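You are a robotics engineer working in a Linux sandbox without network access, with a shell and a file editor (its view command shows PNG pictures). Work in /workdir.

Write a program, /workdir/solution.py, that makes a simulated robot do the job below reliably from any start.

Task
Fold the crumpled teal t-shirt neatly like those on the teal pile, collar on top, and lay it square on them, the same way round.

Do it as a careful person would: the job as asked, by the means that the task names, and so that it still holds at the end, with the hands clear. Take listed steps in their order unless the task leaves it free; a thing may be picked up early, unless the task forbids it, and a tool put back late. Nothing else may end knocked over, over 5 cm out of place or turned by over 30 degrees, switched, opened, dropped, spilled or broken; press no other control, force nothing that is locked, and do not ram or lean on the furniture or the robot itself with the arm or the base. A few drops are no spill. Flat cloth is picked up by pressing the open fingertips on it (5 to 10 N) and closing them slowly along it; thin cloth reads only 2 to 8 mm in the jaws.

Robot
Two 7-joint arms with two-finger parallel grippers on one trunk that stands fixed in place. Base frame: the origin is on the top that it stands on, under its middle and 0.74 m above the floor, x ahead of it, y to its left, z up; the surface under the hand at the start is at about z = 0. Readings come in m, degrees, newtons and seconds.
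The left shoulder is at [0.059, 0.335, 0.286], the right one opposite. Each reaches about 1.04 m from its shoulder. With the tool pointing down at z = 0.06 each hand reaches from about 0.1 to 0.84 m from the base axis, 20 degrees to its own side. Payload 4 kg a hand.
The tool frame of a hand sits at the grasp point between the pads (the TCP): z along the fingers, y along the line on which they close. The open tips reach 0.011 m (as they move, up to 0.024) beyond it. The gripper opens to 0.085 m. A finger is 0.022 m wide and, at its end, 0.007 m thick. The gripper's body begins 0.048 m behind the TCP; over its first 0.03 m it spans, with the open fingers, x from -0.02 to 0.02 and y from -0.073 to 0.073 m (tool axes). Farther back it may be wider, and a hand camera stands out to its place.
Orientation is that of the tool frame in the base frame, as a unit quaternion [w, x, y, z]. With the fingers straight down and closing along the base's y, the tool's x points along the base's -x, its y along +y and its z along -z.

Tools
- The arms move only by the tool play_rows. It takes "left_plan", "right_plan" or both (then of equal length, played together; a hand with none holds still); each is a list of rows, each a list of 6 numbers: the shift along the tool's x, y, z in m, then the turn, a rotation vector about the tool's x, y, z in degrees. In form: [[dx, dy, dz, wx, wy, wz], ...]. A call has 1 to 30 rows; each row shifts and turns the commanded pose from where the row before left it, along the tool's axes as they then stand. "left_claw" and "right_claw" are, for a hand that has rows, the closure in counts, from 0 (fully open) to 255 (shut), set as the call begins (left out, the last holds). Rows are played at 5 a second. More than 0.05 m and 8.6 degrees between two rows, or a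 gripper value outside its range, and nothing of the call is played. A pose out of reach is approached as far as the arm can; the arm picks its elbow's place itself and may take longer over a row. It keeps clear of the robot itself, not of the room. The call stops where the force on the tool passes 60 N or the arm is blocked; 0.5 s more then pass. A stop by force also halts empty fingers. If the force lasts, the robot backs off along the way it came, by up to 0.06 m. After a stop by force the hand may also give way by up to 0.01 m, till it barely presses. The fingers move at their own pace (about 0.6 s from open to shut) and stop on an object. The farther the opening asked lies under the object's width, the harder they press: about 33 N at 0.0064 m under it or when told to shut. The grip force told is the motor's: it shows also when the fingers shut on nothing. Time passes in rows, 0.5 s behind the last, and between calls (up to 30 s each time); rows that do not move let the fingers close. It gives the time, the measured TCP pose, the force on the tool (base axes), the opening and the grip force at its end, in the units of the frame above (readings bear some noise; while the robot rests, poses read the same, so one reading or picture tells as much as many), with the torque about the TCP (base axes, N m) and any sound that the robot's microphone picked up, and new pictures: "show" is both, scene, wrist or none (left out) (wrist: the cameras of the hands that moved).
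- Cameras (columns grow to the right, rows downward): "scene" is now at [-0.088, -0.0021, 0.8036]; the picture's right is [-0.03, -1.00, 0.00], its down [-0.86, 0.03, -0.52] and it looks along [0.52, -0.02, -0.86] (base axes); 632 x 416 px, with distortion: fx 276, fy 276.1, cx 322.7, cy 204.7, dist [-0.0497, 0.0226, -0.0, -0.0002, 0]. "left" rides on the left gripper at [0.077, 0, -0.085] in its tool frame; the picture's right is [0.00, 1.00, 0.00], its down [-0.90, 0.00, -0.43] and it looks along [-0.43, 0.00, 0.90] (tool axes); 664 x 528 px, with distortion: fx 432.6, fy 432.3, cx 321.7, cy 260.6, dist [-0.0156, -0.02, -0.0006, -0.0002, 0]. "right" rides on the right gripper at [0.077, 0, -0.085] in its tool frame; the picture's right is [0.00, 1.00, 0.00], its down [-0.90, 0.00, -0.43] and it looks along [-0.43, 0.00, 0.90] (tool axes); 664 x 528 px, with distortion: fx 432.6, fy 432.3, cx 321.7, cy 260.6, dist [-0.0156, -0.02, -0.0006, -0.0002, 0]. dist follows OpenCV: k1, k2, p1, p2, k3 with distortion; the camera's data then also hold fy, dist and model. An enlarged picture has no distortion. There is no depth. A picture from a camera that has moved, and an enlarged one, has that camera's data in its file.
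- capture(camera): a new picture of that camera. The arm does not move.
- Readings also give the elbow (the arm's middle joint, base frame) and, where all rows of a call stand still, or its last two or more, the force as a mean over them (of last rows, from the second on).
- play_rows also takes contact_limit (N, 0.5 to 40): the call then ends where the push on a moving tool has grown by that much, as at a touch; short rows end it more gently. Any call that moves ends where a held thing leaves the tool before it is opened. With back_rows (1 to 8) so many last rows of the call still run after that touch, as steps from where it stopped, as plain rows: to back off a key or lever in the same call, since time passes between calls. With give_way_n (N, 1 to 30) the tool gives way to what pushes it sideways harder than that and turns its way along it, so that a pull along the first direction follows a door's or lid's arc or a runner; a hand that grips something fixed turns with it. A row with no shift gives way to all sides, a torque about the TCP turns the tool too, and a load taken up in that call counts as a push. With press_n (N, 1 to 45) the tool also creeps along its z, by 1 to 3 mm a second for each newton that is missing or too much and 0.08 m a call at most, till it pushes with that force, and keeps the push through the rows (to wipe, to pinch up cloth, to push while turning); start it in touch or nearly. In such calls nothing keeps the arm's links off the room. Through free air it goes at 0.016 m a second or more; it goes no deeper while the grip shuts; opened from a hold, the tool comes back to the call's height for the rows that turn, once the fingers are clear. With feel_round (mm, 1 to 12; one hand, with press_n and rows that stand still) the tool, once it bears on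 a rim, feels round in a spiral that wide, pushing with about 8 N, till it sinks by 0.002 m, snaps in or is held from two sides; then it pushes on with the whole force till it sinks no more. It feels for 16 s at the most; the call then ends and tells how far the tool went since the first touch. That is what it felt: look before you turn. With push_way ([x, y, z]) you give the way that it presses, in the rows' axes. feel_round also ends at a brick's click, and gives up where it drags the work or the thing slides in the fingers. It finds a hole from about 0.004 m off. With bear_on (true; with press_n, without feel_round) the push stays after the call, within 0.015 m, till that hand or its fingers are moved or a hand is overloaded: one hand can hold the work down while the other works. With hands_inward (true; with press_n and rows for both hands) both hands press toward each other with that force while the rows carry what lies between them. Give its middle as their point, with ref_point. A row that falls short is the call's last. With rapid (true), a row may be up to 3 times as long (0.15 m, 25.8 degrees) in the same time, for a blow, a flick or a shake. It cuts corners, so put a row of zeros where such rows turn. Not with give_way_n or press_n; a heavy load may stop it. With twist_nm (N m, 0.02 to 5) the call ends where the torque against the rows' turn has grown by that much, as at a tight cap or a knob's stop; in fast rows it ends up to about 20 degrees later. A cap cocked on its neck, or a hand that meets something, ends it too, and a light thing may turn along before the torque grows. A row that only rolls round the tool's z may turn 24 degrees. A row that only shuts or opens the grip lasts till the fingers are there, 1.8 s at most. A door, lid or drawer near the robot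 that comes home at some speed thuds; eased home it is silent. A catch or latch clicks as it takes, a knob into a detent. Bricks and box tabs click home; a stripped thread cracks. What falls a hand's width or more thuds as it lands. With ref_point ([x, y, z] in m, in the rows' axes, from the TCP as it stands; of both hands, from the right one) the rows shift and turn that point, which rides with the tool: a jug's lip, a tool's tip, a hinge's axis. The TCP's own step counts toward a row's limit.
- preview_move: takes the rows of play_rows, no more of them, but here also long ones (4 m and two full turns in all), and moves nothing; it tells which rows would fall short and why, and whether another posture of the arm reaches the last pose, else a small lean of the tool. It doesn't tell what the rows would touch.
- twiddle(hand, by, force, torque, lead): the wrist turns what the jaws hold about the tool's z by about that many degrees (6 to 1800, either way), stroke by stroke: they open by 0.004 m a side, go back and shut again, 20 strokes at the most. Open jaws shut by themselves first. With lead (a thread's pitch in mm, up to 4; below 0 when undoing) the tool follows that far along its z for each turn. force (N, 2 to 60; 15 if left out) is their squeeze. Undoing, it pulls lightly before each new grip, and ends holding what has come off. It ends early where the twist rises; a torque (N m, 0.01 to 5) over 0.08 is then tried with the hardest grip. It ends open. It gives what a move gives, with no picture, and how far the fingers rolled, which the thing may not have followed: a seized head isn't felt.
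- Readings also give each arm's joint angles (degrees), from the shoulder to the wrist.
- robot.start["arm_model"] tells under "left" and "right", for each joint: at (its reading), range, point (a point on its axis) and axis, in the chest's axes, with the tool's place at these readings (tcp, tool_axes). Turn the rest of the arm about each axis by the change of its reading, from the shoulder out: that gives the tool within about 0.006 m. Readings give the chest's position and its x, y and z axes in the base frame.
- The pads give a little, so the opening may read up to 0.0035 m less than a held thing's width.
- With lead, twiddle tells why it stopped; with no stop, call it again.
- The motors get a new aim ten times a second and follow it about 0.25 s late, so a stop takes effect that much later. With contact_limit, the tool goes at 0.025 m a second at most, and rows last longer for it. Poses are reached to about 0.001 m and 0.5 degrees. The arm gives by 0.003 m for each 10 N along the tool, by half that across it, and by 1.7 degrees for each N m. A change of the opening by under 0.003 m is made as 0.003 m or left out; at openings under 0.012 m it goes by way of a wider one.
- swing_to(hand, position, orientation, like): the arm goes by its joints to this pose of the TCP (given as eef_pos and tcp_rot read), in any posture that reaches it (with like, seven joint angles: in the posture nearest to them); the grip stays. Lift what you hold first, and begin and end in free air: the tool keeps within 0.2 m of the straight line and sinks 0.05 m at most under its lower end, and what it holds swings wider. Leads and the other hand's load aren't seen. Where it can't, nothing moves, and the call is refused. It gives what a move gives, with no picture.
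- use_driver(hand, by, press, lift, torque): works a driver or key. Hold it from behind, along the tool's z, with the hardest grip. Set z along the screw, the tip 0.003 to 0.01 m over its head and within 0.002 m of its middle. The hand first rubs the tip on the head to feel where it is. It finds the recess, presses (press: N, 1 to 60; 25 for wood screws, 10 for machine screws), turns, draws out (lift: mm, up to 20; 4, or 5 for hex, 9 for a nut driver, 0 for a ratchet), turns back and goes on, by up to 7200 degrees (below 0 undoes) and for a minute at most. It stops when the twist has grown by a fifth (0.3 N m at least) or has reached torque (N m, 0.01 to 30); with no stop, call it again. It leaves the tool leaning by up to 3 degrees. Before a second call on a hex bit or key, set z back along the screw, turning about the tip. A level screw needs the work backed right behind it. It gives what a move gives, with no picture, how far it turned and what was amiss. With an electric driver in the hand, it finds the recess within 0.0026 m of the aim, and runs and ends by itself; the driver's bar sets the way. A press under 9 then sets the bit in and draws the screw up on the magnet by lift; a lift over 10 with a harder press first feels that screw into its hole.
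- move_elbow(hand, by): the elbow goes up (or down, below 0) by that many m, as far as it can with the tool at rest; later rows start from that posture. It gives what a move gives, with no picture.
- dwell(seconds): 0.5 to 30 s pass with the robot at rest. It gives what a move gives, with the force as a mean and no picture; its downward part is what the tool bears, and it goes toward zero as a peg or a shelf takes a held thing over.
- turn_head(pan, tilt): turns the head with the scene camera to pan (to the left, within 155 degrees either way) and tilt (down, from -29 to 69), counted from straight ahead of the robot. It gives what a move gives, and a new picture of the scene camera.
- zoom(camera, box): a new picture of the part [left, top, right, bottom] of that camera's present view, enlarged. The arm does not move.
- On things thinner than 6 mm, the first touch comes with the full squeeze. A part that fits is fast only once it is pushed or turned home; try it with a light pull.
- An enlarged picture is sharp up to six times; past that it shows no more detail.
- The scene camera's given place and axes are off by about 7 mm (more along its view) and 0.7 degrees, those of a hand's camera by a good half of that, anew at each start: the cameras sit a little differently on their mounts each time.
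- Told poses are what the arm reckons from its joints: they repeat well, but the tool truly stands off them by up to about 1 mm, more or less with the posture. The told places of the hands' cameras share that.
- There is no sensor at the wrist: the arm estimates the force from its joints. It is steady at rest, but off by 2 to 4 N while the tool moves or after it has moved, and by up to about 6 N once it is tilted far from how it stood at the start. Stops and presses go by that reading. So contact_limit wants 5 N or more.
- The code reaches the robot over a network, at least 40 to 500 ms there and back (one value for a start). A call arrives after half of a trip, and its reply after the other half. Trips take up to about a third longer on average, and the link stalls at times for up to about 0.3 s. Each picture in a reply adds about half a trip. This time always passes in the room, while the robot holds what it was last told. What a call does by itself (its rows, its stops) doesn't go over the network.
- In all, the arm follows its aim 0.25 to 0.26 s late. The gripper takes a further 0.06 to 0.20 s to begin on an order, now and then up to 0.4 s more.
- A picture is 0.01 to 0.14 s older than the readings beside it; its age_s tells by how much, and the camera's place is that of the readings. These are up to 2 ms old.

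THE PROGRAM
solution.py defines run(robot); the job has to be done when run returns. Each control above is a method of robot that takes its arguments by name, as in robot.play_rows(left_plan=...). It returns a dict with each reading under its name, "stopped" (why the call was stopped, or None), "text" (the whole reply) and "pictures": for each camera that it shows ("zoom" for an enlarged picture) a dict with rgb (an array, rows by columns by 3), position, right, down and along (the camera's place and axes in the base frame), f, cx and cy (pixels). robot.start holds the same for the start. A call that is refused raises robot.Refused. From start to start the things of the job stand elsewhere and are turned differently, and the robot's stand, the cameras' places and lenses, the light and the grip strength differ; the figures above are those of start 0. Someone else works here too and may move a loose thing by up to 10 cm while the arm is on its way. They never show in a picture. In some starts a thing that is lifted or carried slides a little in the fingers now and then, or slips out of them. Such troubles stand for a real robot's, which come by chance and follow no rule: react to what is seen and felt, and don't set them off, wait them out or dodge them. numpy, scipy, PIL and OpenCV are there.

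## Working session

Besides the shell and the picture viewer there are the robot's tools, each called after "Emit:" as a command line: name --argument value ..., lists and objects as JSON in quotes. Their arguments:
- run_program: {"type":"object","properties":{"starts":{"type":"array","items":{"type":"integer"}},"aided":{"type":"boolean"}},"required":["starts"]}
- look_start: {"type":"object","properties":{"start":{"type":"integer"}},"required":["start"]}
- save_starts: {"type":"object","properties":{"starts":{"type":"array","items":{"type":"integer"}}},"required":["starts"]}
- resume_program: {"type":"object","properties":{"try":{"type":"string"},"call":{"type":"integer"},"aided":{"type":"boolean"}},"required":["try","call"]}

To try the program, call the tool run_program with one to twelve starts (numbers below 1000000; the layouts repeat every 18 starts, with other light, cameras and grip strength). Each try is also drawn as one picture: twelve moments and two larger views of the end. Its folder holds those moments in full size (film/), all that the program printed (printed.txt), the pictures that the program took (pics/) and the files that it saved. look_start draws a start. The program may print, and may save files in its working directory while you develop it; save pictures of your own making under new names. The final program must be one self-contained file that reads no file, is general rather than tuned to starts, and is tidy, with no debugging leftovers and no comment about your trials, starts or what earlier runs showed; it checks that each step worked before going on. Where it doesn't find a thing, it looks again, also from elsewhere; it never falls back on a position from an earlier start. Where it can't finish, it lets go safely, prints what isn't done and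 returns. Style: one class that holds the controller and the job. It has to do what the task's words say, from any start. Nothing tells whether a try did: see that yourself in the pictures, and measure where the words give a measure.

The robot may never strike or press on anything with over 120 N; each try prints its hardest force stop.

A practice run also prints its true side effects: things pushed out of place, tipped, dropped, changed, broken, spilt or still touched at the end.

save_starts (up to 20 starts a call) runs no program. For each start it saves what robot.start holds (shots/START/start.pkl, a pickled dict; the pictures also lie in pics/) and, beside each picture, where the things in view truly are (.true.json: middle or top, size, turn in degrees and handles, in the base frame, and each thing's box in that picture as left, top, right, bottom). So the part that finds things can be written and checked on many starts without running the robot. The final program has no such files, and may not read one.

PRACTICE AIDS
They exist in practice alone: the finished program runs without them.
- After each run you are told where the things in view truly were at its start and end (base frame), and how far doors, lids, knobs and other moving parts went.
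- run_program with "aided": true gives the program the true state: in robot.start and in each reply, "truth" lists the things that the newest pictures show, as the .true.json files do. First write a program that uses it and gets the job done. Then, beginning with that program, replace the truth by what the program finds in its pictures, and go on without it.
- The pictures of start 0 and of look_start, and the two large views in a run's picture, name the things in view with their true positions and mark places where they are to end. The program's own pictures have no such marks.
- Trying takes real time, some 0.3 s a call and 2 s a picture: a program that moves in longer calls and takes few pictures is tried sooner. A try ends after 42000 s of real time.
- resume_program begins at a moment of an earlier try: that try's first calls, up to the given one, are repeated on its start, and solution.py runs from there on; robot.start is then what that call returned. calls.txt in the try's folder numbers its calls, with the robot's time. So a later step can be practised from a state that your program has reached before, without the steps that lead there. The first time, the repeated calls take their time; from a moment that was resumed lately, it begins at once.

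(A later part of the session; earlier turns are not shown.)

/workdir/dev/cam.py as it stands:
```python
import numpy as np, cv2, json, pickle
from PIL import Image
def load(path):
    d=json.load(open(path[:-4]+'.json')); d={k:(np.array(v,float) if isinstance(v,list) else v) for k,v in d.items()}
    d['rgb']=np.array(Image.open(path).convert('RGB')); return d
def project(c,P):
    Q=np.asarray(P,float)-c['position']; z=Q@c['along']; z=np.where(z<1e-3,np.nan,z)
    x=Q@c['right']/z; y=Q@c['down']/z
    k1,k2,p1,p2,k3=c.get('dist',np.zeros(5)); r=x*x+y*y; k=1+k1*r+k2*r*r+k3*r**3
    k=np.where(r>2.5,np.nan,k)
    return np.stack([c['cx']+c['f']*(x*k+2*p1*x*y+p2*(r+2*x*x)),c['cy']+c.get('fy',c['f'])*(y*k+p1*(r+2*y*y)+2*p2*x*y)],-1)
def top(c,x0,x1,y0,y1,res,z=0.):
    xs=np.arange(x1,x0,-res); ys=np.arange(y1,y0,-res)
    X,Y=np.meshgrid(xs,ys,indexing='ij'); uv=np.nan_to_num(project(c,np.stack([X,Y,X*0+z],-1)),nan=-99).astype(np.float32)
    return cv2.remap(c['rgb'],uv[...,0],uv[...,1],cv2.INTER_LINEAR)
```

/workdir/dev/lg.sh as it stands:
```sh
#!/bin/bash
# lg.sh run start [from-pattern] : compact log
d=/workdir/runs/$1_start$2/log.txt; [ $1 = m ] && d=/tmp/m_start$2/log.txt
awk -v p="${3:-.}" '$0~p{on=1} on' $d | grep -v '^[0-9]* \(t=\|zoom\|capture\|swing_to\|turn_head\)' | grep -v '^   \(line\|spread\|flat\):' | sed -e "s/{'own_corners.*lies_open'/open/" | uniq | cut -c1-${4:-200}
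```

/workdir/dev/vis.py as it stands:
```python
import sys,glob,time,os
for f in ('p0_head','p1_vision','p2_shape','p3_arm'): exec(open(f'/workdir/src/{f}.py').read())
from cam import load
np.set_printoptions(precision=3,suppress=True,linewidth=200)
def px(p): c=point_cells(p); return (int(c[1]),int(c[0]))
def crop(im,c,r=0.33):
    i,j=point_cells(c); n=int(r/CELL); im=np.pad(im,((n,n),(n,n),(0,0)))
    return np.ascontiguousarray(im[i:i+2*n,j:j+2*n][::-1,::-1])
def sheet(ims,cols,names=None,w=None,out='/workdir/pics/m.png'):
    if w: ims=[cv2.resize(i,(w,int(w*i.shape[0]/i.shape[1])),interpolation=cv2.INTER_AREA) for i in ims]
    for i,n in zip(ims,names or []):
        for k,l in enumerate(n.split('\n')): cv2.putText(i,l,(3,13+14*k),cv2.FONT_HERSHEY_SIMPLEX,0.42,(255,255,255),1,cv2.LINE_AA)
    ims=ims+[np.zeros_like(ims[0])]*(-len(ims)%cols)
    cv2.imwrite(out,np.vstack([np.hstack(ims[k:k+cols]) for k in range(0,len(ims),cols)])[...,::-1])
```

Emit:
run_program --starts '[490,493,545,549,517,575,564,568,537,522,524,579]' --aided true

```text
start 490: the program ran to its end; ended at 371 s after 154 calls; force stops 0; side effects: none; picture: runs/011_start490/film.png
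truly, at the start (base frame, m): teal t-shirt middle [0.225, -0.24, 0.026], its own corners (two of the hem, then the upper outer ends) [[0.241, -0.25, 0.001], [0.219, -0.187, 0.001], [0.204, -0.148, 0.005], [0.276, -0.324, 0.001]], the middle of its top edge [0.246, -0.127, 0.001], 24% lying open; folded teal t-shirt middle [0.168, -0.643, 0.031], turned -89.0 degrees; folded teal t-shirt middle [0.166, -0.64, 0.01], turned -91.0 degrees
truly, at the end (base frame, m): teal t-shirt middle [0.144, -0.641, 0.053], its own corners (two of the hem, then the upper outer ends) [[0.214, -0.586, 0.047], [0.236, -0.683, 0.049], [0.173, -0.687, 0.056], [0.175, -0.612, 0.049]], the middle of its top edge [0.26, -0.63, 0.043], 29% lying open
The shirt lies folded on the pile.
survey out tip cuff hem side side hem pile pile REJECT pile REJECT 369.9

start 493: the program ran to its end; ended at 422 s after 166 calls; force stops 0; side effects: none; picture: runs/011_start493/film.png
truly, at the start (base frame, m): teal t-shirt middle [0.246, 0.003, 0.026], its own corners (two of the hem, then the upper outer ends) [[0.228, 0.009, 0.001], [0.264, -0.047, 0.001], [0.287, -0.083, 0.005], [0.177, 0.074, 0.001]], the middle of its top edge [0.251, -0.112, 0.001], 24% lying open; folded teal t-shirt middle [0.282, 0.393, 0.031], turned 91.0 degrees; folded teal t-shirt middle [0.284, 0.39, 0.01], turned 89.0 degrees
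truly, at the end (base frame, m): teal t-shirt middle [0.278, 0.384, 0.049], its own corners (two of the hem, then the upper outer ends) [[0.232, 0.294, 0.01], [0.237, 0.466, 0.059], [0.233, 0.375, 0.046], [0.176, 0.308, 0.014]], the middle of its top edge [0.159, 0.418, 0.023], 35% lying open; folded teal t-shirt middle [0.284, 0.39, 0.01], turned 89.0 degrees
The shirt lies folded on the pile.
survey out tip cuff hem hem side side hem pile pile REJECT pile REJECT 420.6

start 545: the program ran to its end; ended at 386 s after 145 calls; force stops 0; side effects: none; picture: runs/011_start545/film.png
truly, at the start (base frame, m): teal t-shirt middle [0.341, -0.166, 0.026], its own corners (two of the hem, then the upper outer ends) [[0.326, -0.154, 0.001], [0.342, -0.219, 0.001], [0.353, -0.26, 0.005], [0.298, -0.077, 0.001]], the middle of its top edge [0.309, -0.276, 0.001], 24% lying open; folded teal t-shirt middle [0.332, 0.243, 0.031], turned 91.0 degrees; folded teal t-shirt middle [0.334, 0.24, 0.01], turned 89.0 degrees
truly, at the end (base frame, m): teal t-shirt middle [0.368, -0.108, 0.035], its own corners (two of the hem, then the upper outer ends) [[0.348, -0.145, 0.002], [0.365, -0.067, 0.008], [0.33, -0.115, 0.002], [0.316, -0.116, 0.041]], the middle of its top edge [0.264, -0.118, 0.009], 19% lying open; folded teal t-shirt middle [0.332, 0.243, 0.031], turned 91.0 degrees; folded teal t-shirt middle [0.334, 0.24, 0.01], turned 89.0 degrees
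The shirt lies folded on the pile.
survey out tip hem hem side side hem pile pile REJECT pile go 385.2

start 549: the program ran to its end; ended at 349 s after 142 calls; force stops 0; side effects: none; picture: runs/011_start549/film.png
truly, at the start (base frame, m): teal t-shirt middle [0.305, -0.02, 0.026], its own corners (two of the hem, then the upper outer ends) [[0.287, -0.017, 0.001], [0.333, -0.066, 0.001], [0.362, -0.096, 0.005], [0.225, 0.037, 0.001]], the middle of its top edge [0.332, -0.132, 0.001], 24% lying open; folded teal t-shirt middle [0.332, 0.343, 0.031], turned 91.0 degrees; folded teal t-shirt middle [0.334, 0.34, 0.01], turned 89.0 degrees
truly, at the end (base frame, m): teal t-shirt middle [0.343, -0.011, 0.033], its own corners (two of the hem, then the upper outer ends) [[0.311, -0.015, 0.004], [0.387, -0.038, 0.001], [0.266, -0.005, 0.01], [0.277, 0.015, 0.051]], the middle of its top edge [0.246, -0.001, 0.016], 17% lying open; folded teal t-shirt middle [0.332, 0.343, 0.031], turned 91.0 degrees; folded teal t-shirt middle [0.334, 0.34, 0.01], turned 89.0 degrees
The shirt lies folded on the pile.
survey out tip cuff hem side side hem pile pile OK pile go 348.9

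start 517: the program ran to its end; ended at 473 s after 189 calls; force stops 0; side effects: child tee is still touched; picture: runs/011_start517/film.png
truly, at the start (base frame, m): teal t-shirt middle [0.182, 0.077, 0.026], its own corners (two of the hem, then the upper outer ends) [[0.176, 0.095, 0.001], [0.153, 0.032, 0.001], [0.139, -0.008, 0.005], [0.196, 0.174, 0.001]], the middle of its top edge [0.094, 0.003, 0.001], 24% lying open; folded teal t-shirt middle [0.548, 0.361, 0.031], turned 46.0 degrees; folded teal t-shirt middle [0.547, 0.358, 0.01], turned 44.0 degrees
truly, at the end (base frame, m): teal t-shirt middle [0.509, 0.164, 0.021], its own corners (two of the hem, then the upper outer ends) [[0.574, 0.152, 0.017], [0.592, 0.1, 0.002], [0.432, 0.013, 0.025], [0.508, 0.142, 0.021]], the middle of its top edge [0.573, 0.136, 0.019], 24% lying open; folded teal t-shirt middle [0.547, 0.358, 0.01], turned 44.0 degrees; folded teal t-shirt middle [0.548, 0.361, 0.031], turned 46.0 degrees
Starting this step again: a hand has no cloth
GUARD 189 472.5
survey out tip hem hem hem go hem hem side side in hem out tip 472.5

start 575: the program ran to its end; ended at 474 s after 168 calls; force stops 0; side effects: none; picture: runs/011_start575/film.png
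truly, at the start (base frame, m): teal t-shirt middle [0.154, -0.154, 0.026], its own corners (two of the hem, then the upper outer ends) [[0.17, -0.163, 0.001], [0.145, -0.101, 0.001], [0.128, -0.063, 0.005], [0.209, -0.236, 0.001]], the middle of its top edge [0.17, -0.04, 0.001], 24% lying open; folded teal t-shirt middle [0.168, -0.543, 0.031], turned -89.0 degrees; clothes peg middle [0.585, -0.8, 0.005], turned -58.0 degrees; folded teal t-shirt middle [0.166, -0.54, 0.01], turned -91.0 degrees; clothes peg middle [0.545, -0.91, 0.005], turned -110.0 degrees; clothes peg middle [0.605, -0.88, 0.005], turned -76.0 degrees
truly, at the end (base frame, m): teal t-shirt middle [0.341, -0.14, 0.013], its own corners (two of the hem, then the upper outer ends) [[0.309, -0.247, 0.012], [0.388, -0.236, 0.007], [0.379, -0.134, 0.017], [0.349, -0.148, 0.027]], the middle of its top edge [0.337, -0.251, 0.002], 26% lying open; folded teal t-shirt middle [0.168, -0.543, 0.031], turned -89.0 degrees; folded teal t-shirt middle [0.166, -0.54, 0.01], turned -91.0 degrees
Starting this step again: a hand has no cloth
Starting this step again: a hand has no cloth
GUARD 168 473.6
survey out tip cuff hem hem hem side side hem pile go pile go pile 473.6

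start 564: the program ran to its end; ended at 375 s after 154 calls; force stops 0; side effects: none; picture: runs/011_start564/film.png
truly, at the start (base frame, m): teal t-shirt middle [0.295, 0.105, 0.026], its own corners (two of the hem, then the upper outer ends) [[0.276, 0.109, 0.001], [0.318, 0.057, 0.001], [0.345, 0.024, 0.005], [0.219, 0.168, 0.001]], the middle of its top edge [0.311, -0.009, 0.001], 24% lying open; folded teal t-shirt middle [0.282, 0.543, 0.031], turned 91.0 degrees; folded teal t-shirt middle [0.284, 0.54, 0.01], turned 89.0 degrees
truly, at the end (base frame, m): teal t-shirt middle [0.293, 0.552, 0.053], its own corners (two of the hem, then the upper outer ends) [[0.197, 0.454, 0.05], [0.193, 0.615, 0.056], [0.261, 0.623, 0.058], [0.281, 0.555, 0.047]], the middle of its top edge [0.184, 0.551, 0.043], 30% lying open; folded teal t-shirt middle [0.282, 0.543, 0.031], turned 91.0 degrees; folded teal t-shirt middle [0.284, 0.54, 0.01], turned 89.0 degrees
The shirt lies folded on the pile.
survey out tip cuff hem side side hem pile pile REJECT pile REJECT 374.0

start 568: the program ran to its end; ended at 434 s after 157 calls; force stops 0; side effects: none; picture: runs/011_start568/film.png
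truly, at the start (base frame, m): teal t-shirt middle [0.236, 0.018, 0.026], its own corners (two of the hem, then the upper outer ends) [[0.218, 0.025, 0.001], [0.253, -0.033, 0.001], [0.275, -0.068, 0.005], [0.168, 0.09, 0.001]], the middle of its top edge [0.238, -0.097, 0.001], 24% lying open; folded teal t-shirt middle [0.282, 0.393, 0.031], turned 91.0 degrees; folded teal t-shirt middle [0.284, 0.39, 0.01], turned 89.0 degrees
truly, at the end (base frame, m): teal t-shirt middle [0.286, 0.394, 0.056], its own corners (two of the hem, then the upper outer ends) [[0.196, 0.361, 0.051], [0.196, 0.47, 0.048], [0.259, 0.447, 0.054], [0.253, 0.363, 0.052]], the middle of its top edge [0.178, 0.399, 0.044], 28% lying open; folded teal t-shirt middle [0.282, 0.393, 0.031], turned 91.0 degrees; folded teal t-shirt middle [0.284, 0.39, 0.01], turned 89.0 degrees
The shirt lies folded on the pile.
survey out tip cuff hem hem side side hem pile pile OK 433.0

start 537: the program ran to its end; ended at 470 s after 186 calls; force stops 0; side effects: child tee is still touched; picture: runs/011_start537/film.png
truly, at the start (base frame, m): teal t-shirt middle [0.306, -0.278, 0.026], its own corners (two of the hem, then the upper outer ends) [[0.287, -0.277, 0.001], [0.338, -0.321, 0.001], [0.37, -0.348, 0.005], [0.22, -0.23, 0.001]], the middle of its top edge [0.344, -0.387, 0.001], 24% lying open; folded teal t-shirt middle [0.332, 0.143, 0.031], turned 91.0 degrees; folded teal t-shirt middle [0.334, 0.14, 0.01], turned 89.0 degrees
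truly, at the end (base frame, m): teal t-shirt middle [0.336, -0.123, 0.007], its own corners (two of the hem, then the upper outer ends) [[0.117, -0.204, 0.004], [0.174, 0.026, 0.003], [0.409, -0.006, 0.001], [0.438, -0.281, 0.014]], the middle of its top edge [0.54, -0.139, 0.018], 74% lying open; folded teal t-shirt middle [0.332, 0.143, 0.031], turned 91.0 degrees; folded teal t-shirt middle [0.334, 0.14, 0.01], turned 89.0 degrees; clothes peg middle [-0.085, 0.4, 0.005], turned 122.0 degrees
Starting this step again: the hands cannot reach the cloth there
Starting this step again: the hands cannot reach the cloth there
Starting this step again: the hands cannot reach the cloth there
Starting this step again: the hands cannot reach the cloth there
GUARD 186 470.2
survey out tip hem hem go hem go out tip hem go hem go out tip hem hem hem hem hem 470.2

start 522: the program ran to its end; ended at 386 s after 160 calls; force stops 0; side effects: none; picture: runs/011_start522/film.png
truly, at the start (base frame, m): teal t-shirt middle [0.361, 0.02, 0.026], its own corners (two of the hem, then the upper outer ends) [[0.344, 0.029, 0.001], [0.37, -0.033, 0.001], [0.387, -0.071, 0.005], [0.305, 0.101, 0.001]], the middle of its top edge [0.346, -0.094, 0.001], 23% lying open; folded teal t-shirt middle [0.332, 0.443, 0.031], turned 91.0 degrees; folded teal t-shirt middle [0.334, 0.44, 0.01], turned 89.0 degrees
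truly, at the end (base frame, m): teal t-shirt middle [0.333, 0.438, 0.053], its own corners (two of the hem, then the upper outer ends) [[0.229, 0.346, 0.042], [0.245, 0.517, 0.047], [0.283, 0.523, 0.061], [0.273, 0.449, 0.047]], the middle of its top edge [0.224, 0.418, 0.043], 30% lying open; folded teal t-shirt middle [0.332, 0.443, 0.031], turned 91.0 degrees; folded teal t-shirt middle [0.334, 0.44, 0.01], turned 89.0 degrees
Starting this step again: a hand has no cloth
The shirt lies folded on the pile.
survey out tip hem side go side side hem pile pile REJECT pile REJECT 385.2

start 524: the program ran to its end; ended at 364 s after 153 calls; force stops 0; side effects: none; picture: runs/011_start524/film.png
truly, at the start (base frame, m): teal t-shirt middle [0.241, 0.077, 0.026], its own corners (two of the hem, then the upper outer ends) [[0.222, 0.078, 0.001], [0.272, 0.034, 0.001], [0.304, 0.006, 0.005], [0.156, 0.126, 0.001]], the middle of its top edge [0.277, -0.032, 0.001], 24% lying open; folded teal t-shirt middle [0.232, 0.543, 0.031], turned 91.0 degrees; folded teal t-shirt middle [0.234, 0.54, 0.01], turned 89.0 degrees
truly, at the end (base frame, m): teal t-shirt middle [0.23, 0.542, 0.054], its own corners (two of the hem, then the upper outer ends) [[0.169, 0.445, 0.031], [0.143, 0.603, 0.047], [0.213, 0.607, 0.056], [0.168, 0.444, 0.047]], the middle of its top edge [0.116, 0.583, 0.042], 33% lying open; folded teal t-shirt middle [0.232, 0.543, 0.031], turned 91.0 degrees; folded teal t-shirt middle [0.234, 0.54, 0.01], turned 89.0 degrees
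The shirt lies folded on the pile.
survey out tip cuff hem side side hem pile pile REJECT pile REJECT 363.1

start 579: the program ran to its end; ended at 414 s after 159 calls; force stops 0; side effects: none; picture: runs/011_start579/film.png
truly, at the start (base frame, m): teal t-shirt middle [0.266, -0.137, 0.026], its own corners (two of the hem, then the upper outer ends) [[0.247, -0.139, 0.001], [0.302, -0.177, 0.001], [0.337, -0.2, 0.005], [0.175, -0.099, 0.001]], the middle of its top edge [0.315, -0.242, 0.001], 24% lying open
truly, at the end (base frame, m): teal t-shirt middle [0.326, -0.059, 0.035], its own corners (two of the hem, then the upper outer ends) [[0.278, -0.122, 0.004], [0.309, -0.041, 0.003], [0.279, -0.033, 0.019], [0.307, -0.093, 0.007]], the middle of its top edge [0.303, -0.067, 0.006], 17% lying open; folded teal t-shirt middle [0.282, 0.293, 0.031], turned 91.0 degrees; folded teal t-shirt middle [0.284, 0.29, 0.01], turned 89.0 degrees
The shirt lies folded on the pile.
survey out tip hem hem hem side side hem pile pile REJECT pile go 412.8
```

```bash
cd /workdir/dev; python3 t_sq.py 011; cat looks.py pk.py
```

```text
490 True beyond 0.022 size [0.022 0.01 ] stick [np.float64(0.007), np.float64(0.001)] mark [ 0.003 -0.004] printed 1.24
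490 False beyond 0.026 size [0.027 0.009] stick [np.float64(0.006), np.float64(0.001)] mark [ 0.003 -0.003] printed 1.24
493 False beyond 0.037 size [0.026 0.061] stick [np.float64(0.016), np.float64(0.011)] mark [ 0.032 -0.001] printed 1.01
493 False beyond 0.037 size [0.026 0.059] stick [np.float64(0.015), np.float64(0.009)] mark [ 0.033 -0.003] printed 1.0
522 False beyond 0.029 size [0.009 0.043] stick [np.float64(0.015), np.float64(0.015)] mark [0.012 0.02 ] printed 0.95
522 False beyond 0.029 size [0.013 0.043] stick [np.float64(0.016), np.float64(0.015)] mark [0.013 0.019] printed 0.94
524 False beyond 0.039 size [0.019 0.065] stick [np.float64(0.02), np.float64(0.013)] mark [ 0.012 -0.016] printed 0.73
524 False beyond 0.038 size [0.02  0.065] stick [np.float64(0.02), np.float64(0.014)] mark [ 0.012 -0.018] printed 0.66
545 False beyond 0.02 size [0.018 0.032] stick [np.float64(0.011), np.float64(0.01)] mark [0.008 0.007] printed 1.24
549 True beyond 0.012 size [0.007 0.017] stick [np.float64(0.008), np.float64(0.004)] mark [ 0.008 -0.002] printed 1.24
564 False beyond 0.02 size [0.003 0.034] stick [np.float64(0.01), np.float64(0.005)] mark [ 0.002 -0.011] printed 1.31
564 False beyond 0.019 size [0.005 0.034] stick [np.float64(0.011), np.float64(0.005)] mark [ 0.003 -0.009] printed 1.26
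568 True beyond 0.01 size [0.008 0.018] stick [np.float64(0.009), np.float64(0.009)] mark [0.011 0.006] printed 1.3
579 False beyond 0.035 size [0.009 0.041] stick [np.float64(0.014), np.float64(0.002)] mark [0.016 0.003] printed 1.07
"""looks.py run start[,start..] [size] [from] : top views of every LOOK, a row per start"""
import sys,re,glob,pickle,cv2,numpy as np
from vis import *
from cam import load
run=sys.argv[1]; size=int(sys.argv[3]) if len(sys.argv)>3 else 170; first=sys.argv[4] if len(sys.argv)>4 else None; half=float(sys.argv[5]) if len(sys.argv)>5 else .33
rows=[]
for st in sys.argv[2].split(','):
    d=f'/workdir/runs/{run}_start{st}'; M=pickle.load(open(d+'/mounts.pkl','rb')); row=[]; step='start'; on=first in(None,'-')
    L=open(d+'/log.txt').read().split('\n')[:600]
    Z=sorted(glob.glob(d+'/pics/*_zoom.png'),key=lambda f:int(f.split('/')[-1].split('_')[0])); nz=0
    for i,ln in enumerate(L):
        nz+=bool(re.match(r'\d+ zoom',ln))
        if ln.startswith('== '): step=ln[3:].replace('spread_by_','').replace('take_','')
        if ln.startswith('TROUBLE'): step+='!'
        m=re.match(r'\s+LOOK (\d+)',ln)
        if m:
            if first and (first in step or (first=='hem' and 'let_go' in step)): on=True
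            if not on: continue
            f=Z[nz-1]; p=remounted(load(f),M['scene']); im=top_view(p,0.004)
            P=cloth_patches(im); c=re.search(r"at=(\[.*?\])",ln)
            c=np.array(eval(c[1])) if c else np.array([.33,0])
            P=min(P,key=lambda q:distance(cell_points(np.argwhere(q).mean(0)),c)); c=np.argwhere(P); c=(c.min(0)+c.max(0))//2; h=int(half/CELL)
            im=np.pad(im,((h,h),(h,h),(0,0)))[c[0]:c[0]+2*h,c[1]:c[1]+2*h][::-1,::-1]
            im=cv2.resize(im,(size,size),interpolation=cv2.INTER_AREA if size<2*h else cv2.INTER_CUBIC); cv2.putText(im,f'{st}:{m[1]} {step}',(2,11),0,.38,(255,255,255),1); row.append(im)
    rows.append(row)
n=min(max(map(len,rows)),1700//size); out=[]
for r in rows:
    for k in range(0,len(r),n): q=r[k:k+n]; out.append(np.hstack(q+[np.zeros((size,size,3),np.uint8)]*(n-len(q))))
cv2.imwrite('/workdir/pics/m.png',np.vstack(out)[...,::-1])
"""pk.py run size half cols start:look ... : top views of the given LOOKs"""
import sys,re,glob,pickle
from vis import *
def look(run,st,n,z=0.004):
    d=glob.glob(f'/workdir/runs/{run}_start{st}')[0]; M=pickle.load(open(d+'/mounts.pkl','rb'))
    Z=sorted(glob.glob(d+'/pics/*_zoom.png'),key=lambda f:int(f.split('/')[-1].split('_')[0])); nz=0
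    for ln in open(d+'/log.txt'):
        nz+=bool(re.match(r'\d+ zoom',ln))
        if re.match(rf'\s+LOOK {n} ',ln): break
    im=top_view(remounted(load(Z[nz-1]),M['scene']),z); c=re.search(r"at=(\[.*?\])",ln); c=np.array(eval(c[1])) if c else np.array([.33,0])
    return im,min(cloth_patches(im),key=lambda q:distance(cell_points(np.argwhere(q).mean(0)),c)),ln
if __name__=='__main__':
    run,size,half,cols=sys.argv[1],int(sys.argv[2]),float(sys.argv[3]),int(sys.argv[4]); ims=[]
    for a in sys.argv[5:]:
        im,P,ln=look(run,*a.split(':')); c=np.argwhere(P); ims.append(cv2.resize(crop(im,cell_points((c.min(0)+c.max(0))/2),half),(size,size),interpolation=cv2.INTER_CUBIC))
    sheet(ims,cols,sys.argv[5:])
```

View /workdir/pics/m.png

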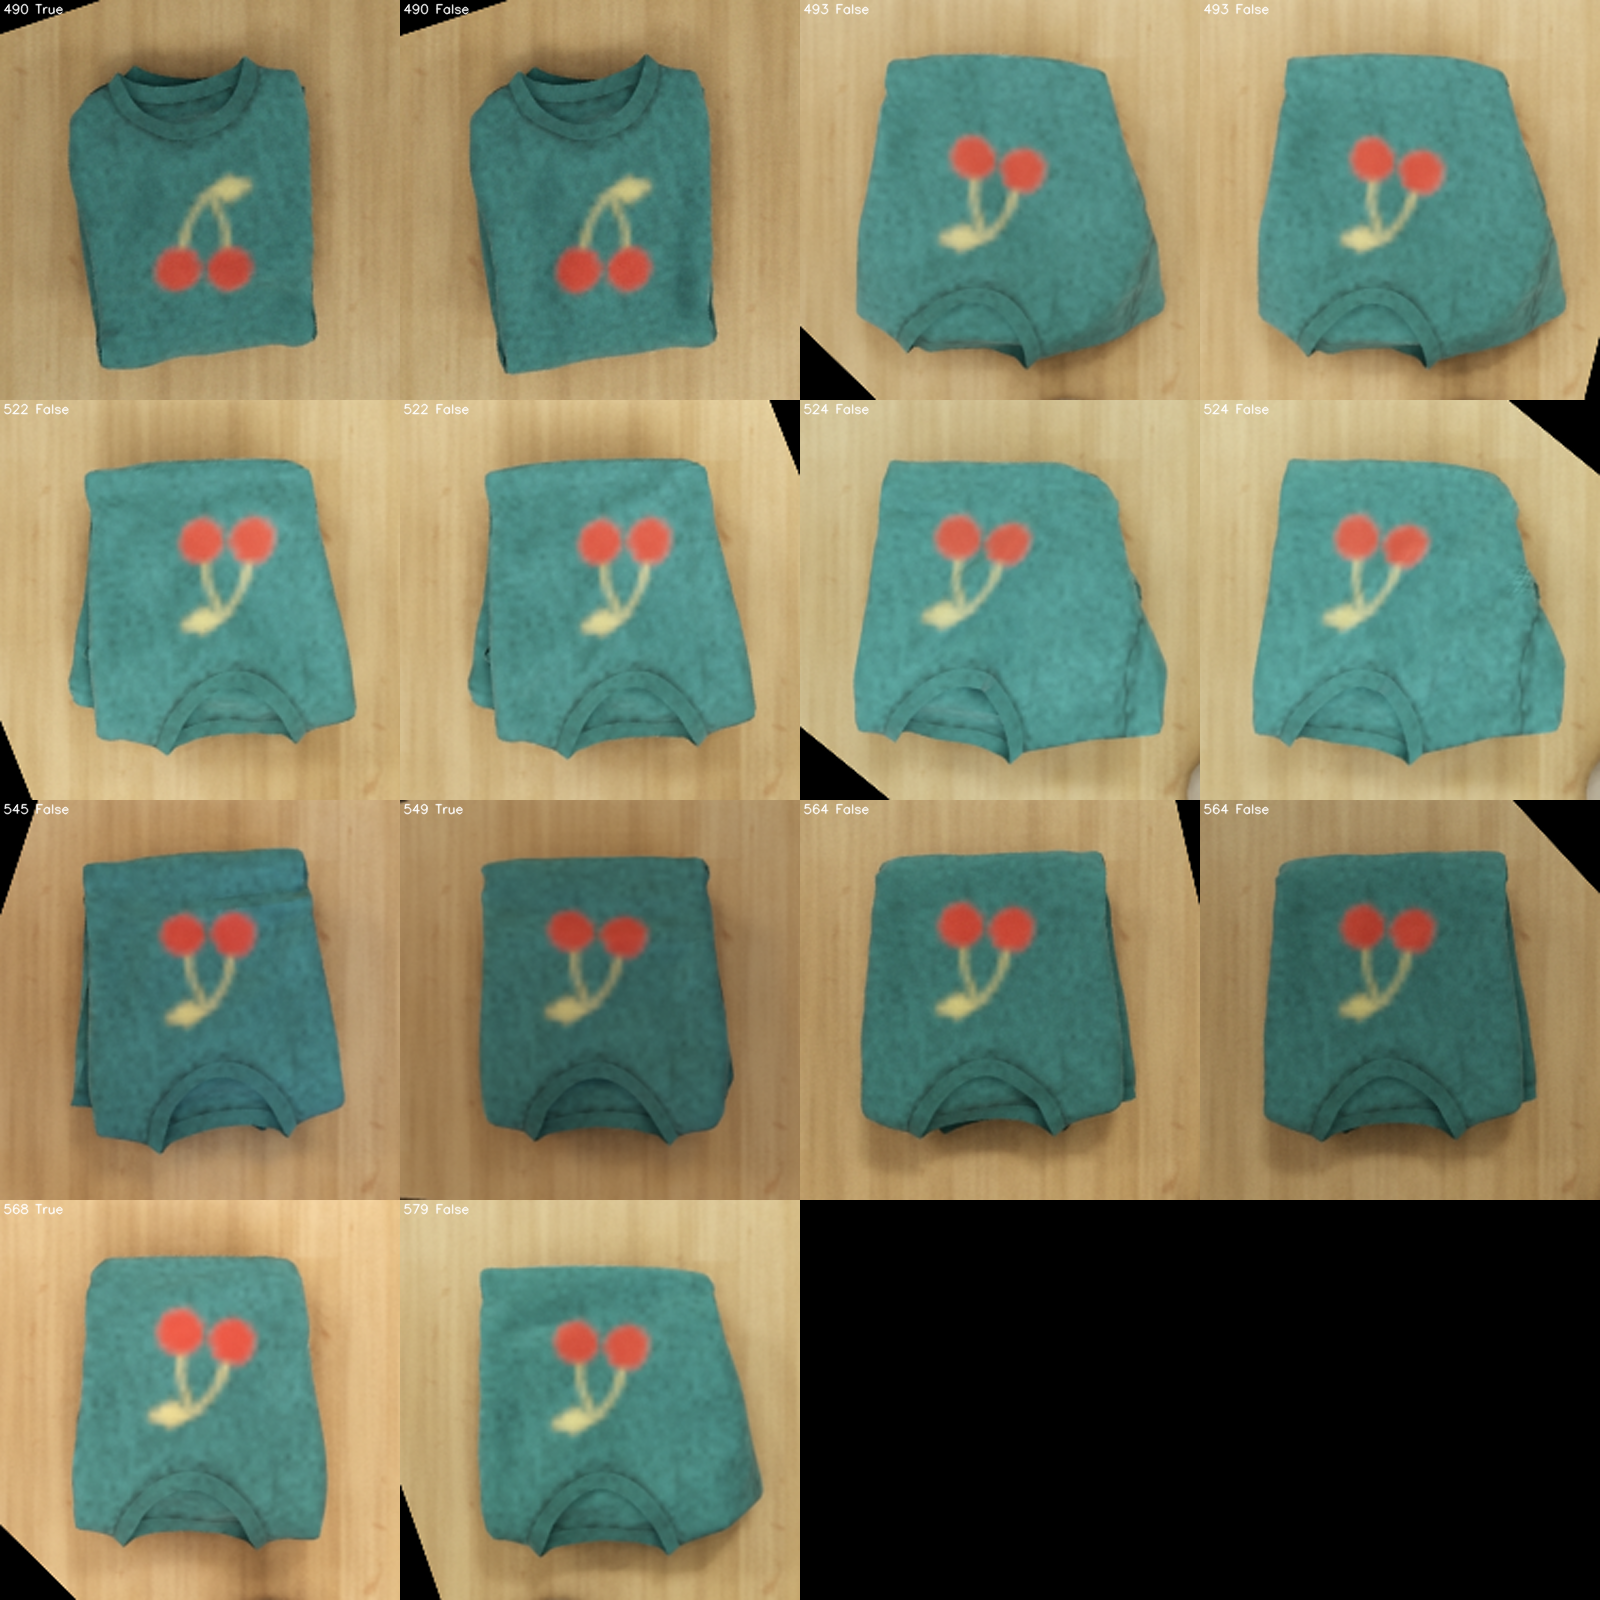

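```bash
cd /workdir/dev; python3 looks.py 011 493,522,524,579,545,564,549,568 205 side 0.27; for s in 490 493 522 524 579 545 564 549 568; do echo $s; ./lg.sh 011 $s '== fold_side' 230 | grep -v 'LOOK\|not clear\|END\|SQUARE\|no plan\|pile {'; done
```

```text
490
== fold_side 1.0 0.088
   FRAME o=[0.228 0.2  ] a=-73.3 L=0.433 W=0.238 neck=0.038 res=1.6 left=[113. 120. 123. 124. 121.] right=[119. 120. 122. 169. 134.] out=[2, 53] drop=[16. 18.]
== fold_side -1.0 0.045
   SCENE o=[0.266 0.214] a=-73.6 L=0.429 W=0.168 
   FRAME o=[0.264 0.212] a=-73.6 L=0.427 W=0.167 neck=0.000 res=1.5 left=[82. 83. 84. 84. 81.] right=[81. 84. 84. 82. 85.] out=[1, 2] drop=[22. 21.]
== fold_hem
   SCENE o=[0.325 0.008] a=-75.5 L=0.213 W=0.170 
   FRAME o=[0.319 0.007] a=-72.2 L=0.213 W=0.168 neck=0.002 res=1.5 left=[87. 85. 84. 84. 82.] right=[86. 84. 84. 86. 85.] out=[3, 2] drop=[25. 17.]
== put_on_pile
== check_pile
SAY The shirt lies folded on the pile.
== pat
== check_pile
493
== fold_side 1.0 0.087
   FRAME o=[0.324 0.133] a=-101.4 L=0.422 W=0.244 neck=0.024 res=3.5 left=[114. 123. 129. 130. 129.] right=[120. 123. 123. 152. 147.] out=[2, 48] drop=[13. 15.]
== fold_side -1.0 0.041
   SCENE o=[0.375 0.121] a=-104.0 L=0.420 W=0.169 
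   FRAME o=[0.375 0.123] a=-103.9 L=0.421 W=0.168 neck=-0.012 res=4.2 left=[81. 84. 83. 87. 90.] right=[73. 85. 90. 92. 88.] out=[8, 4] drop=[17. 62.]
== fold_hem
   SCENE o=[ 0.33  -0.069] a=-105.6 L=0.224 W=0.187 
   FRAME o=[ 0.327 -0.067] a=-103.8 L=0.226 W=0.178 neck=-0.012 res=4.2 left=[90. 89. 89. 90. 90.] right=[90. 88. 89. 92. 89.] out=[1, 2] drop=[17. 55.]
== put_on_pile
== check_pile
SAY The shirt lies folded on the pile.
== pat
== check_pile
522
== fold_side 1.0 0.092
SAY Starting this step again: a hand has no cloth
== let_go
   FRAME o=[0.221 0.217] a=-59.4 L=0.433 W=0.316 neck=0.004 res=2.8 left=[155. 158. 159. 185. 183.] right=[151. 158. 159. 211. 168.] out=[29, 55] drop=[14. 17.]
   folding cost 3.0192511464399194
== fold_side 1.0 0.088
   FRAME o=[0.2   0.205] a=-60.9 L=0.434 W=0.259 neck=0.040 res=2.9 left=[125. 131. 134. 132. 131.] right=[125. 130. 128. 178. 137.] out=[3, 52] drop=[16. 17.]
== fold_side -1.0 0.037
   SCENE o=[0.236 0.23 ] a=-60.7 L=0.434 W=0.169 
   FRAME o=[0.235 0.228] a=-60.1 L=0.435 W=0.168 neck=-0.006 res=2.3 left=[83. 84. 85. 86. 86.] right=[82. 85. 86. 86. 88.] out=[2, 3] drop=[14. 20.]
== fold_hem
   SCENE o=[0.343 0.038] a=-61.5 L=0.213 W=0.180 
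   FRAME o=[0.336 0.035] a=-58.9 L=0.211 W=0.172 neck=-0.006 res=4.4 left=[88. 86. 86. 85. 87.] right=[88. 86. 85. 87. 87.] out=[2, 2] drop=[ 8. 23.]
== put_on_pile
== check_pile
SAY The shirt lies folded on the pile.
== pat
== check_pile
524
== fold_side 1.0 0.083
   FRAME o=[0.136 0.196] a=-62.3 L=0.429 W=0.239 neck=0.038 res=4.0 left=[117. 120. 119. 116. 118.] right=[119. 120. 119. 156. 123.] out=[3, 44] drop=[22. 14.]
== fold_side -1.0 0.051
   SCENE o=[0.173 0.22 ] a=-64.4 L=0.431 W=0.161 
   FRAME o=[0.171 0.223] a=-64.4 L=0.436 W=0.160 neck=0.014 res=4.2 left=[77. 81. 84. 87. 91.] right=[71. 81. 85. 85. 88.] out=[8, 3] drop=[26. 12.]
== fold_hem
   SCENE o=[0.27  0.031] a=-68.6 L=0.210 W=0.183 
   FRAME o=[0.265 0.029] a=-65.9 L=0.211 W=0.178 neck=0.014 res=3.9 left=[90. 90. 89. 88. 89.] right=[93. 90. 89. 90. 89.] out=[1, 3] drop=[1211.   11.]
== put_on_pile
== check_pile
SAY The shirt lies folded on the pile.
== pat
== check_pile
579
== fold_side 1.0 0.095
   FRAME o=[0.332 0.102] a=-103.7 L=0.433 W=0.254 neck=0.034 res=4.1 left=[115. 129. 131. 129. 126.] right=[124. 128. 124. 157. 127.] out=[2, 40] drop=[18. 21.]
== fold_side -1.0 0.04
   SCENE o=[0.394 0.084] a=-108.0 L=0.426 W=0.167 
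   FRAME o=[0.392 0.085] a=-107.6 L=0.427 W=0.167 neck=-0.004 res=3.6 left=[76. 84. 86. 87. 86.] right=[77. 84. 87. 87. 86.] out=[1, 2] drop=[18. 20.]
== fold_hem
   SCENE o=[ 0.332 -0.119] a=-111.8 L=0.214 W=0.180 
   FRAME o=[ 0.325 -0.115] a=-108.7 L=0.213 W=0.175 neck=-0.006 res=3.3 left=[90. 88. 88. 86. 85.] right=[92. 90. 87. 88. 88.] out=[4, 6] drop=[ 9. 24.]
== put_on_pile
== check_pile
SAY The shirt lies folded on the pile.
== take_off_pile
== let_go
   moved False
545
== fold_side 1.0 0.093
   FRAME o=[ 0.134 -0.086] a=-29.1 L=0.428 W=0.235 neck=0.048 res=3.8 left=[106. 119. 127. 129. 131.] right=[114. 119. 121. 156. 134.] out=[5, 43] drop=[17. 19.]
== fold_side -1.0 0.04
   SCENE o=[ 0.16  -0.035] a=-30.3 L=0.427 W=0.166 
   FRAME o=[ 0.162 -0.035] a=-30.4 L=0.424 W=0.167 neck=0.004 res=4.3 left=[78. 84. 86. 84. 87.] right=[78. 84. 89. 91. 92.] out=[3, 4] drop=[18. 18.]
== fold_hem
   SCENE o=[ 0.343 -0.142] a=-32.7 L=0.213 W=0.179 
   FRAME o=[ 0.341 -0.146] a=-31.0 L=0.213 W=0.180 neck=0.010 res=4.0 left=[92. 92. 90. 88. 87.] right=[88. 94. 89. 88. 87.] out=[3, 5] drop=[87. 14.]
== put_on_pile
== check_pile
SAY The shirt lies folded on the pile.
== take_off_pile
== let_go
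   moved False
564
== fold_side 1.0 0.086
   FRAME o=[ 0.218 -0.245] a=60.6 L=0.431 W=0.233 neck=0.044 res=1.3 left=[109. 117. 123. 123. 120.] right=[118. 117. 119. 195. 120.] out=[4, 77] drop=[113.  16.]
== fold_side -1.0 0.047
   SCENE o=[ 0.188 -0.235] a=61.2 L=0.435 W=0.172 
   FRAME o=[ 0.188 -0.234] a=61.2 L=0.434 W=0.169 neck=0.010 res=1.6 left=[81. 86. 91. 90. 88.] right=[80. 86. 90. 88. 89.] out=[3, 2] drop=[68. 16.]
== fold_hem
   SCENE o=[ 0.296 -0.045] a=62.2 L=0.217 W=0.192 
   FRAME o=[ 0.294 -0.046] a=62.1 L=0.218 W=0.185 neck=0.012 res=7.8 left=[97. 93. 93. 91. 91.] right=[90. 93. 93. 91. 87.] out=[5, 2] drop=[35. 20.]
== put_on_pile
== check_pile
SAY The shirt lies folded on the pile.
== pat
== check_pile
549
== fold_side 1.0 0.088
   FRAME o=[ 0.235 -0.244] a=56.9 L=0.428 W=0.250 neck=0.032 res=4.8 left=[120. 125. 126. 119. 119.] right=[123. 125. 124. 176. 124.] out=[5, 62] drop=[28. 16.]
== fold_side -1.0 0.047
   SCENE o=[ 0.207 -0.23 ] a=58.4 L=0.426 W=0.175 
   FRAME o=[ 0.206 -0.228] a=57.8 L=0.426 W=0.172 neck=0.002 res=4.3 left=[83. 87. 90. 88. 91.] right=[82. 87. 91. 90. 91.] out=[3, 4] drop=[25. 20.]
== fold_hem
   SCENE o=[ 0.323 -0.055] a=59.5 L=0.212 W=0.187 
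   FRAME o=[ 0.319 -0.051] a=57.1 L=0.211 W=0.183 neck=-0.010 res=3.8 left=[93. 92. 91. 91. 89.] right=[92. 92. 90. 91. 86.] out=[1, 1] drop=[ 2. 49.]
== put_on_pile
== check_pile
SAY The shirt lies folded on the pile.
== take_off_pile
== let_go
   moved False
568
== fold_side 1.0 0.093
   FRAME o=[0.266 0.177] a=-92.3 L=0.432 W=0.251 neck=0.044 res=2.9 left=[125. 126. 125. 127. 130.] right=[125. 126. 128. 171. 142.] out=[5, 45] drop=[21. 15.]
== fold_side -1.0 0.043
   SCENE o=[0.306 0.178] a=-92.1 L=0.432 W=0.165 
   FRAME o=[0.305 0.177] a=-91.2 L=0.431 W=0.167 neck=0.000 res=2.3 left=[85. 83. 84. 83. 84.] right=[77. 84. 86. 83. 84.] out=[1, 3] drop=[16. 16.]
== fold_hem
   SCENE o=[ 0.306 -0.037] a=-94.3 L=0.211 W=0.172 
   FRAME o=[ 0.302 -0.034] a=-92.2 L=0.214 W=0.167 neck=0.000 res=2.7 left=[86. 83. 83. 84. 86.] right=[87. 84. 84. 84. 84.] out=[2, 3] drop=[12. 17.]
== put_on_pile
== check_pile
SAY The shirt lies folded on the pile.
```

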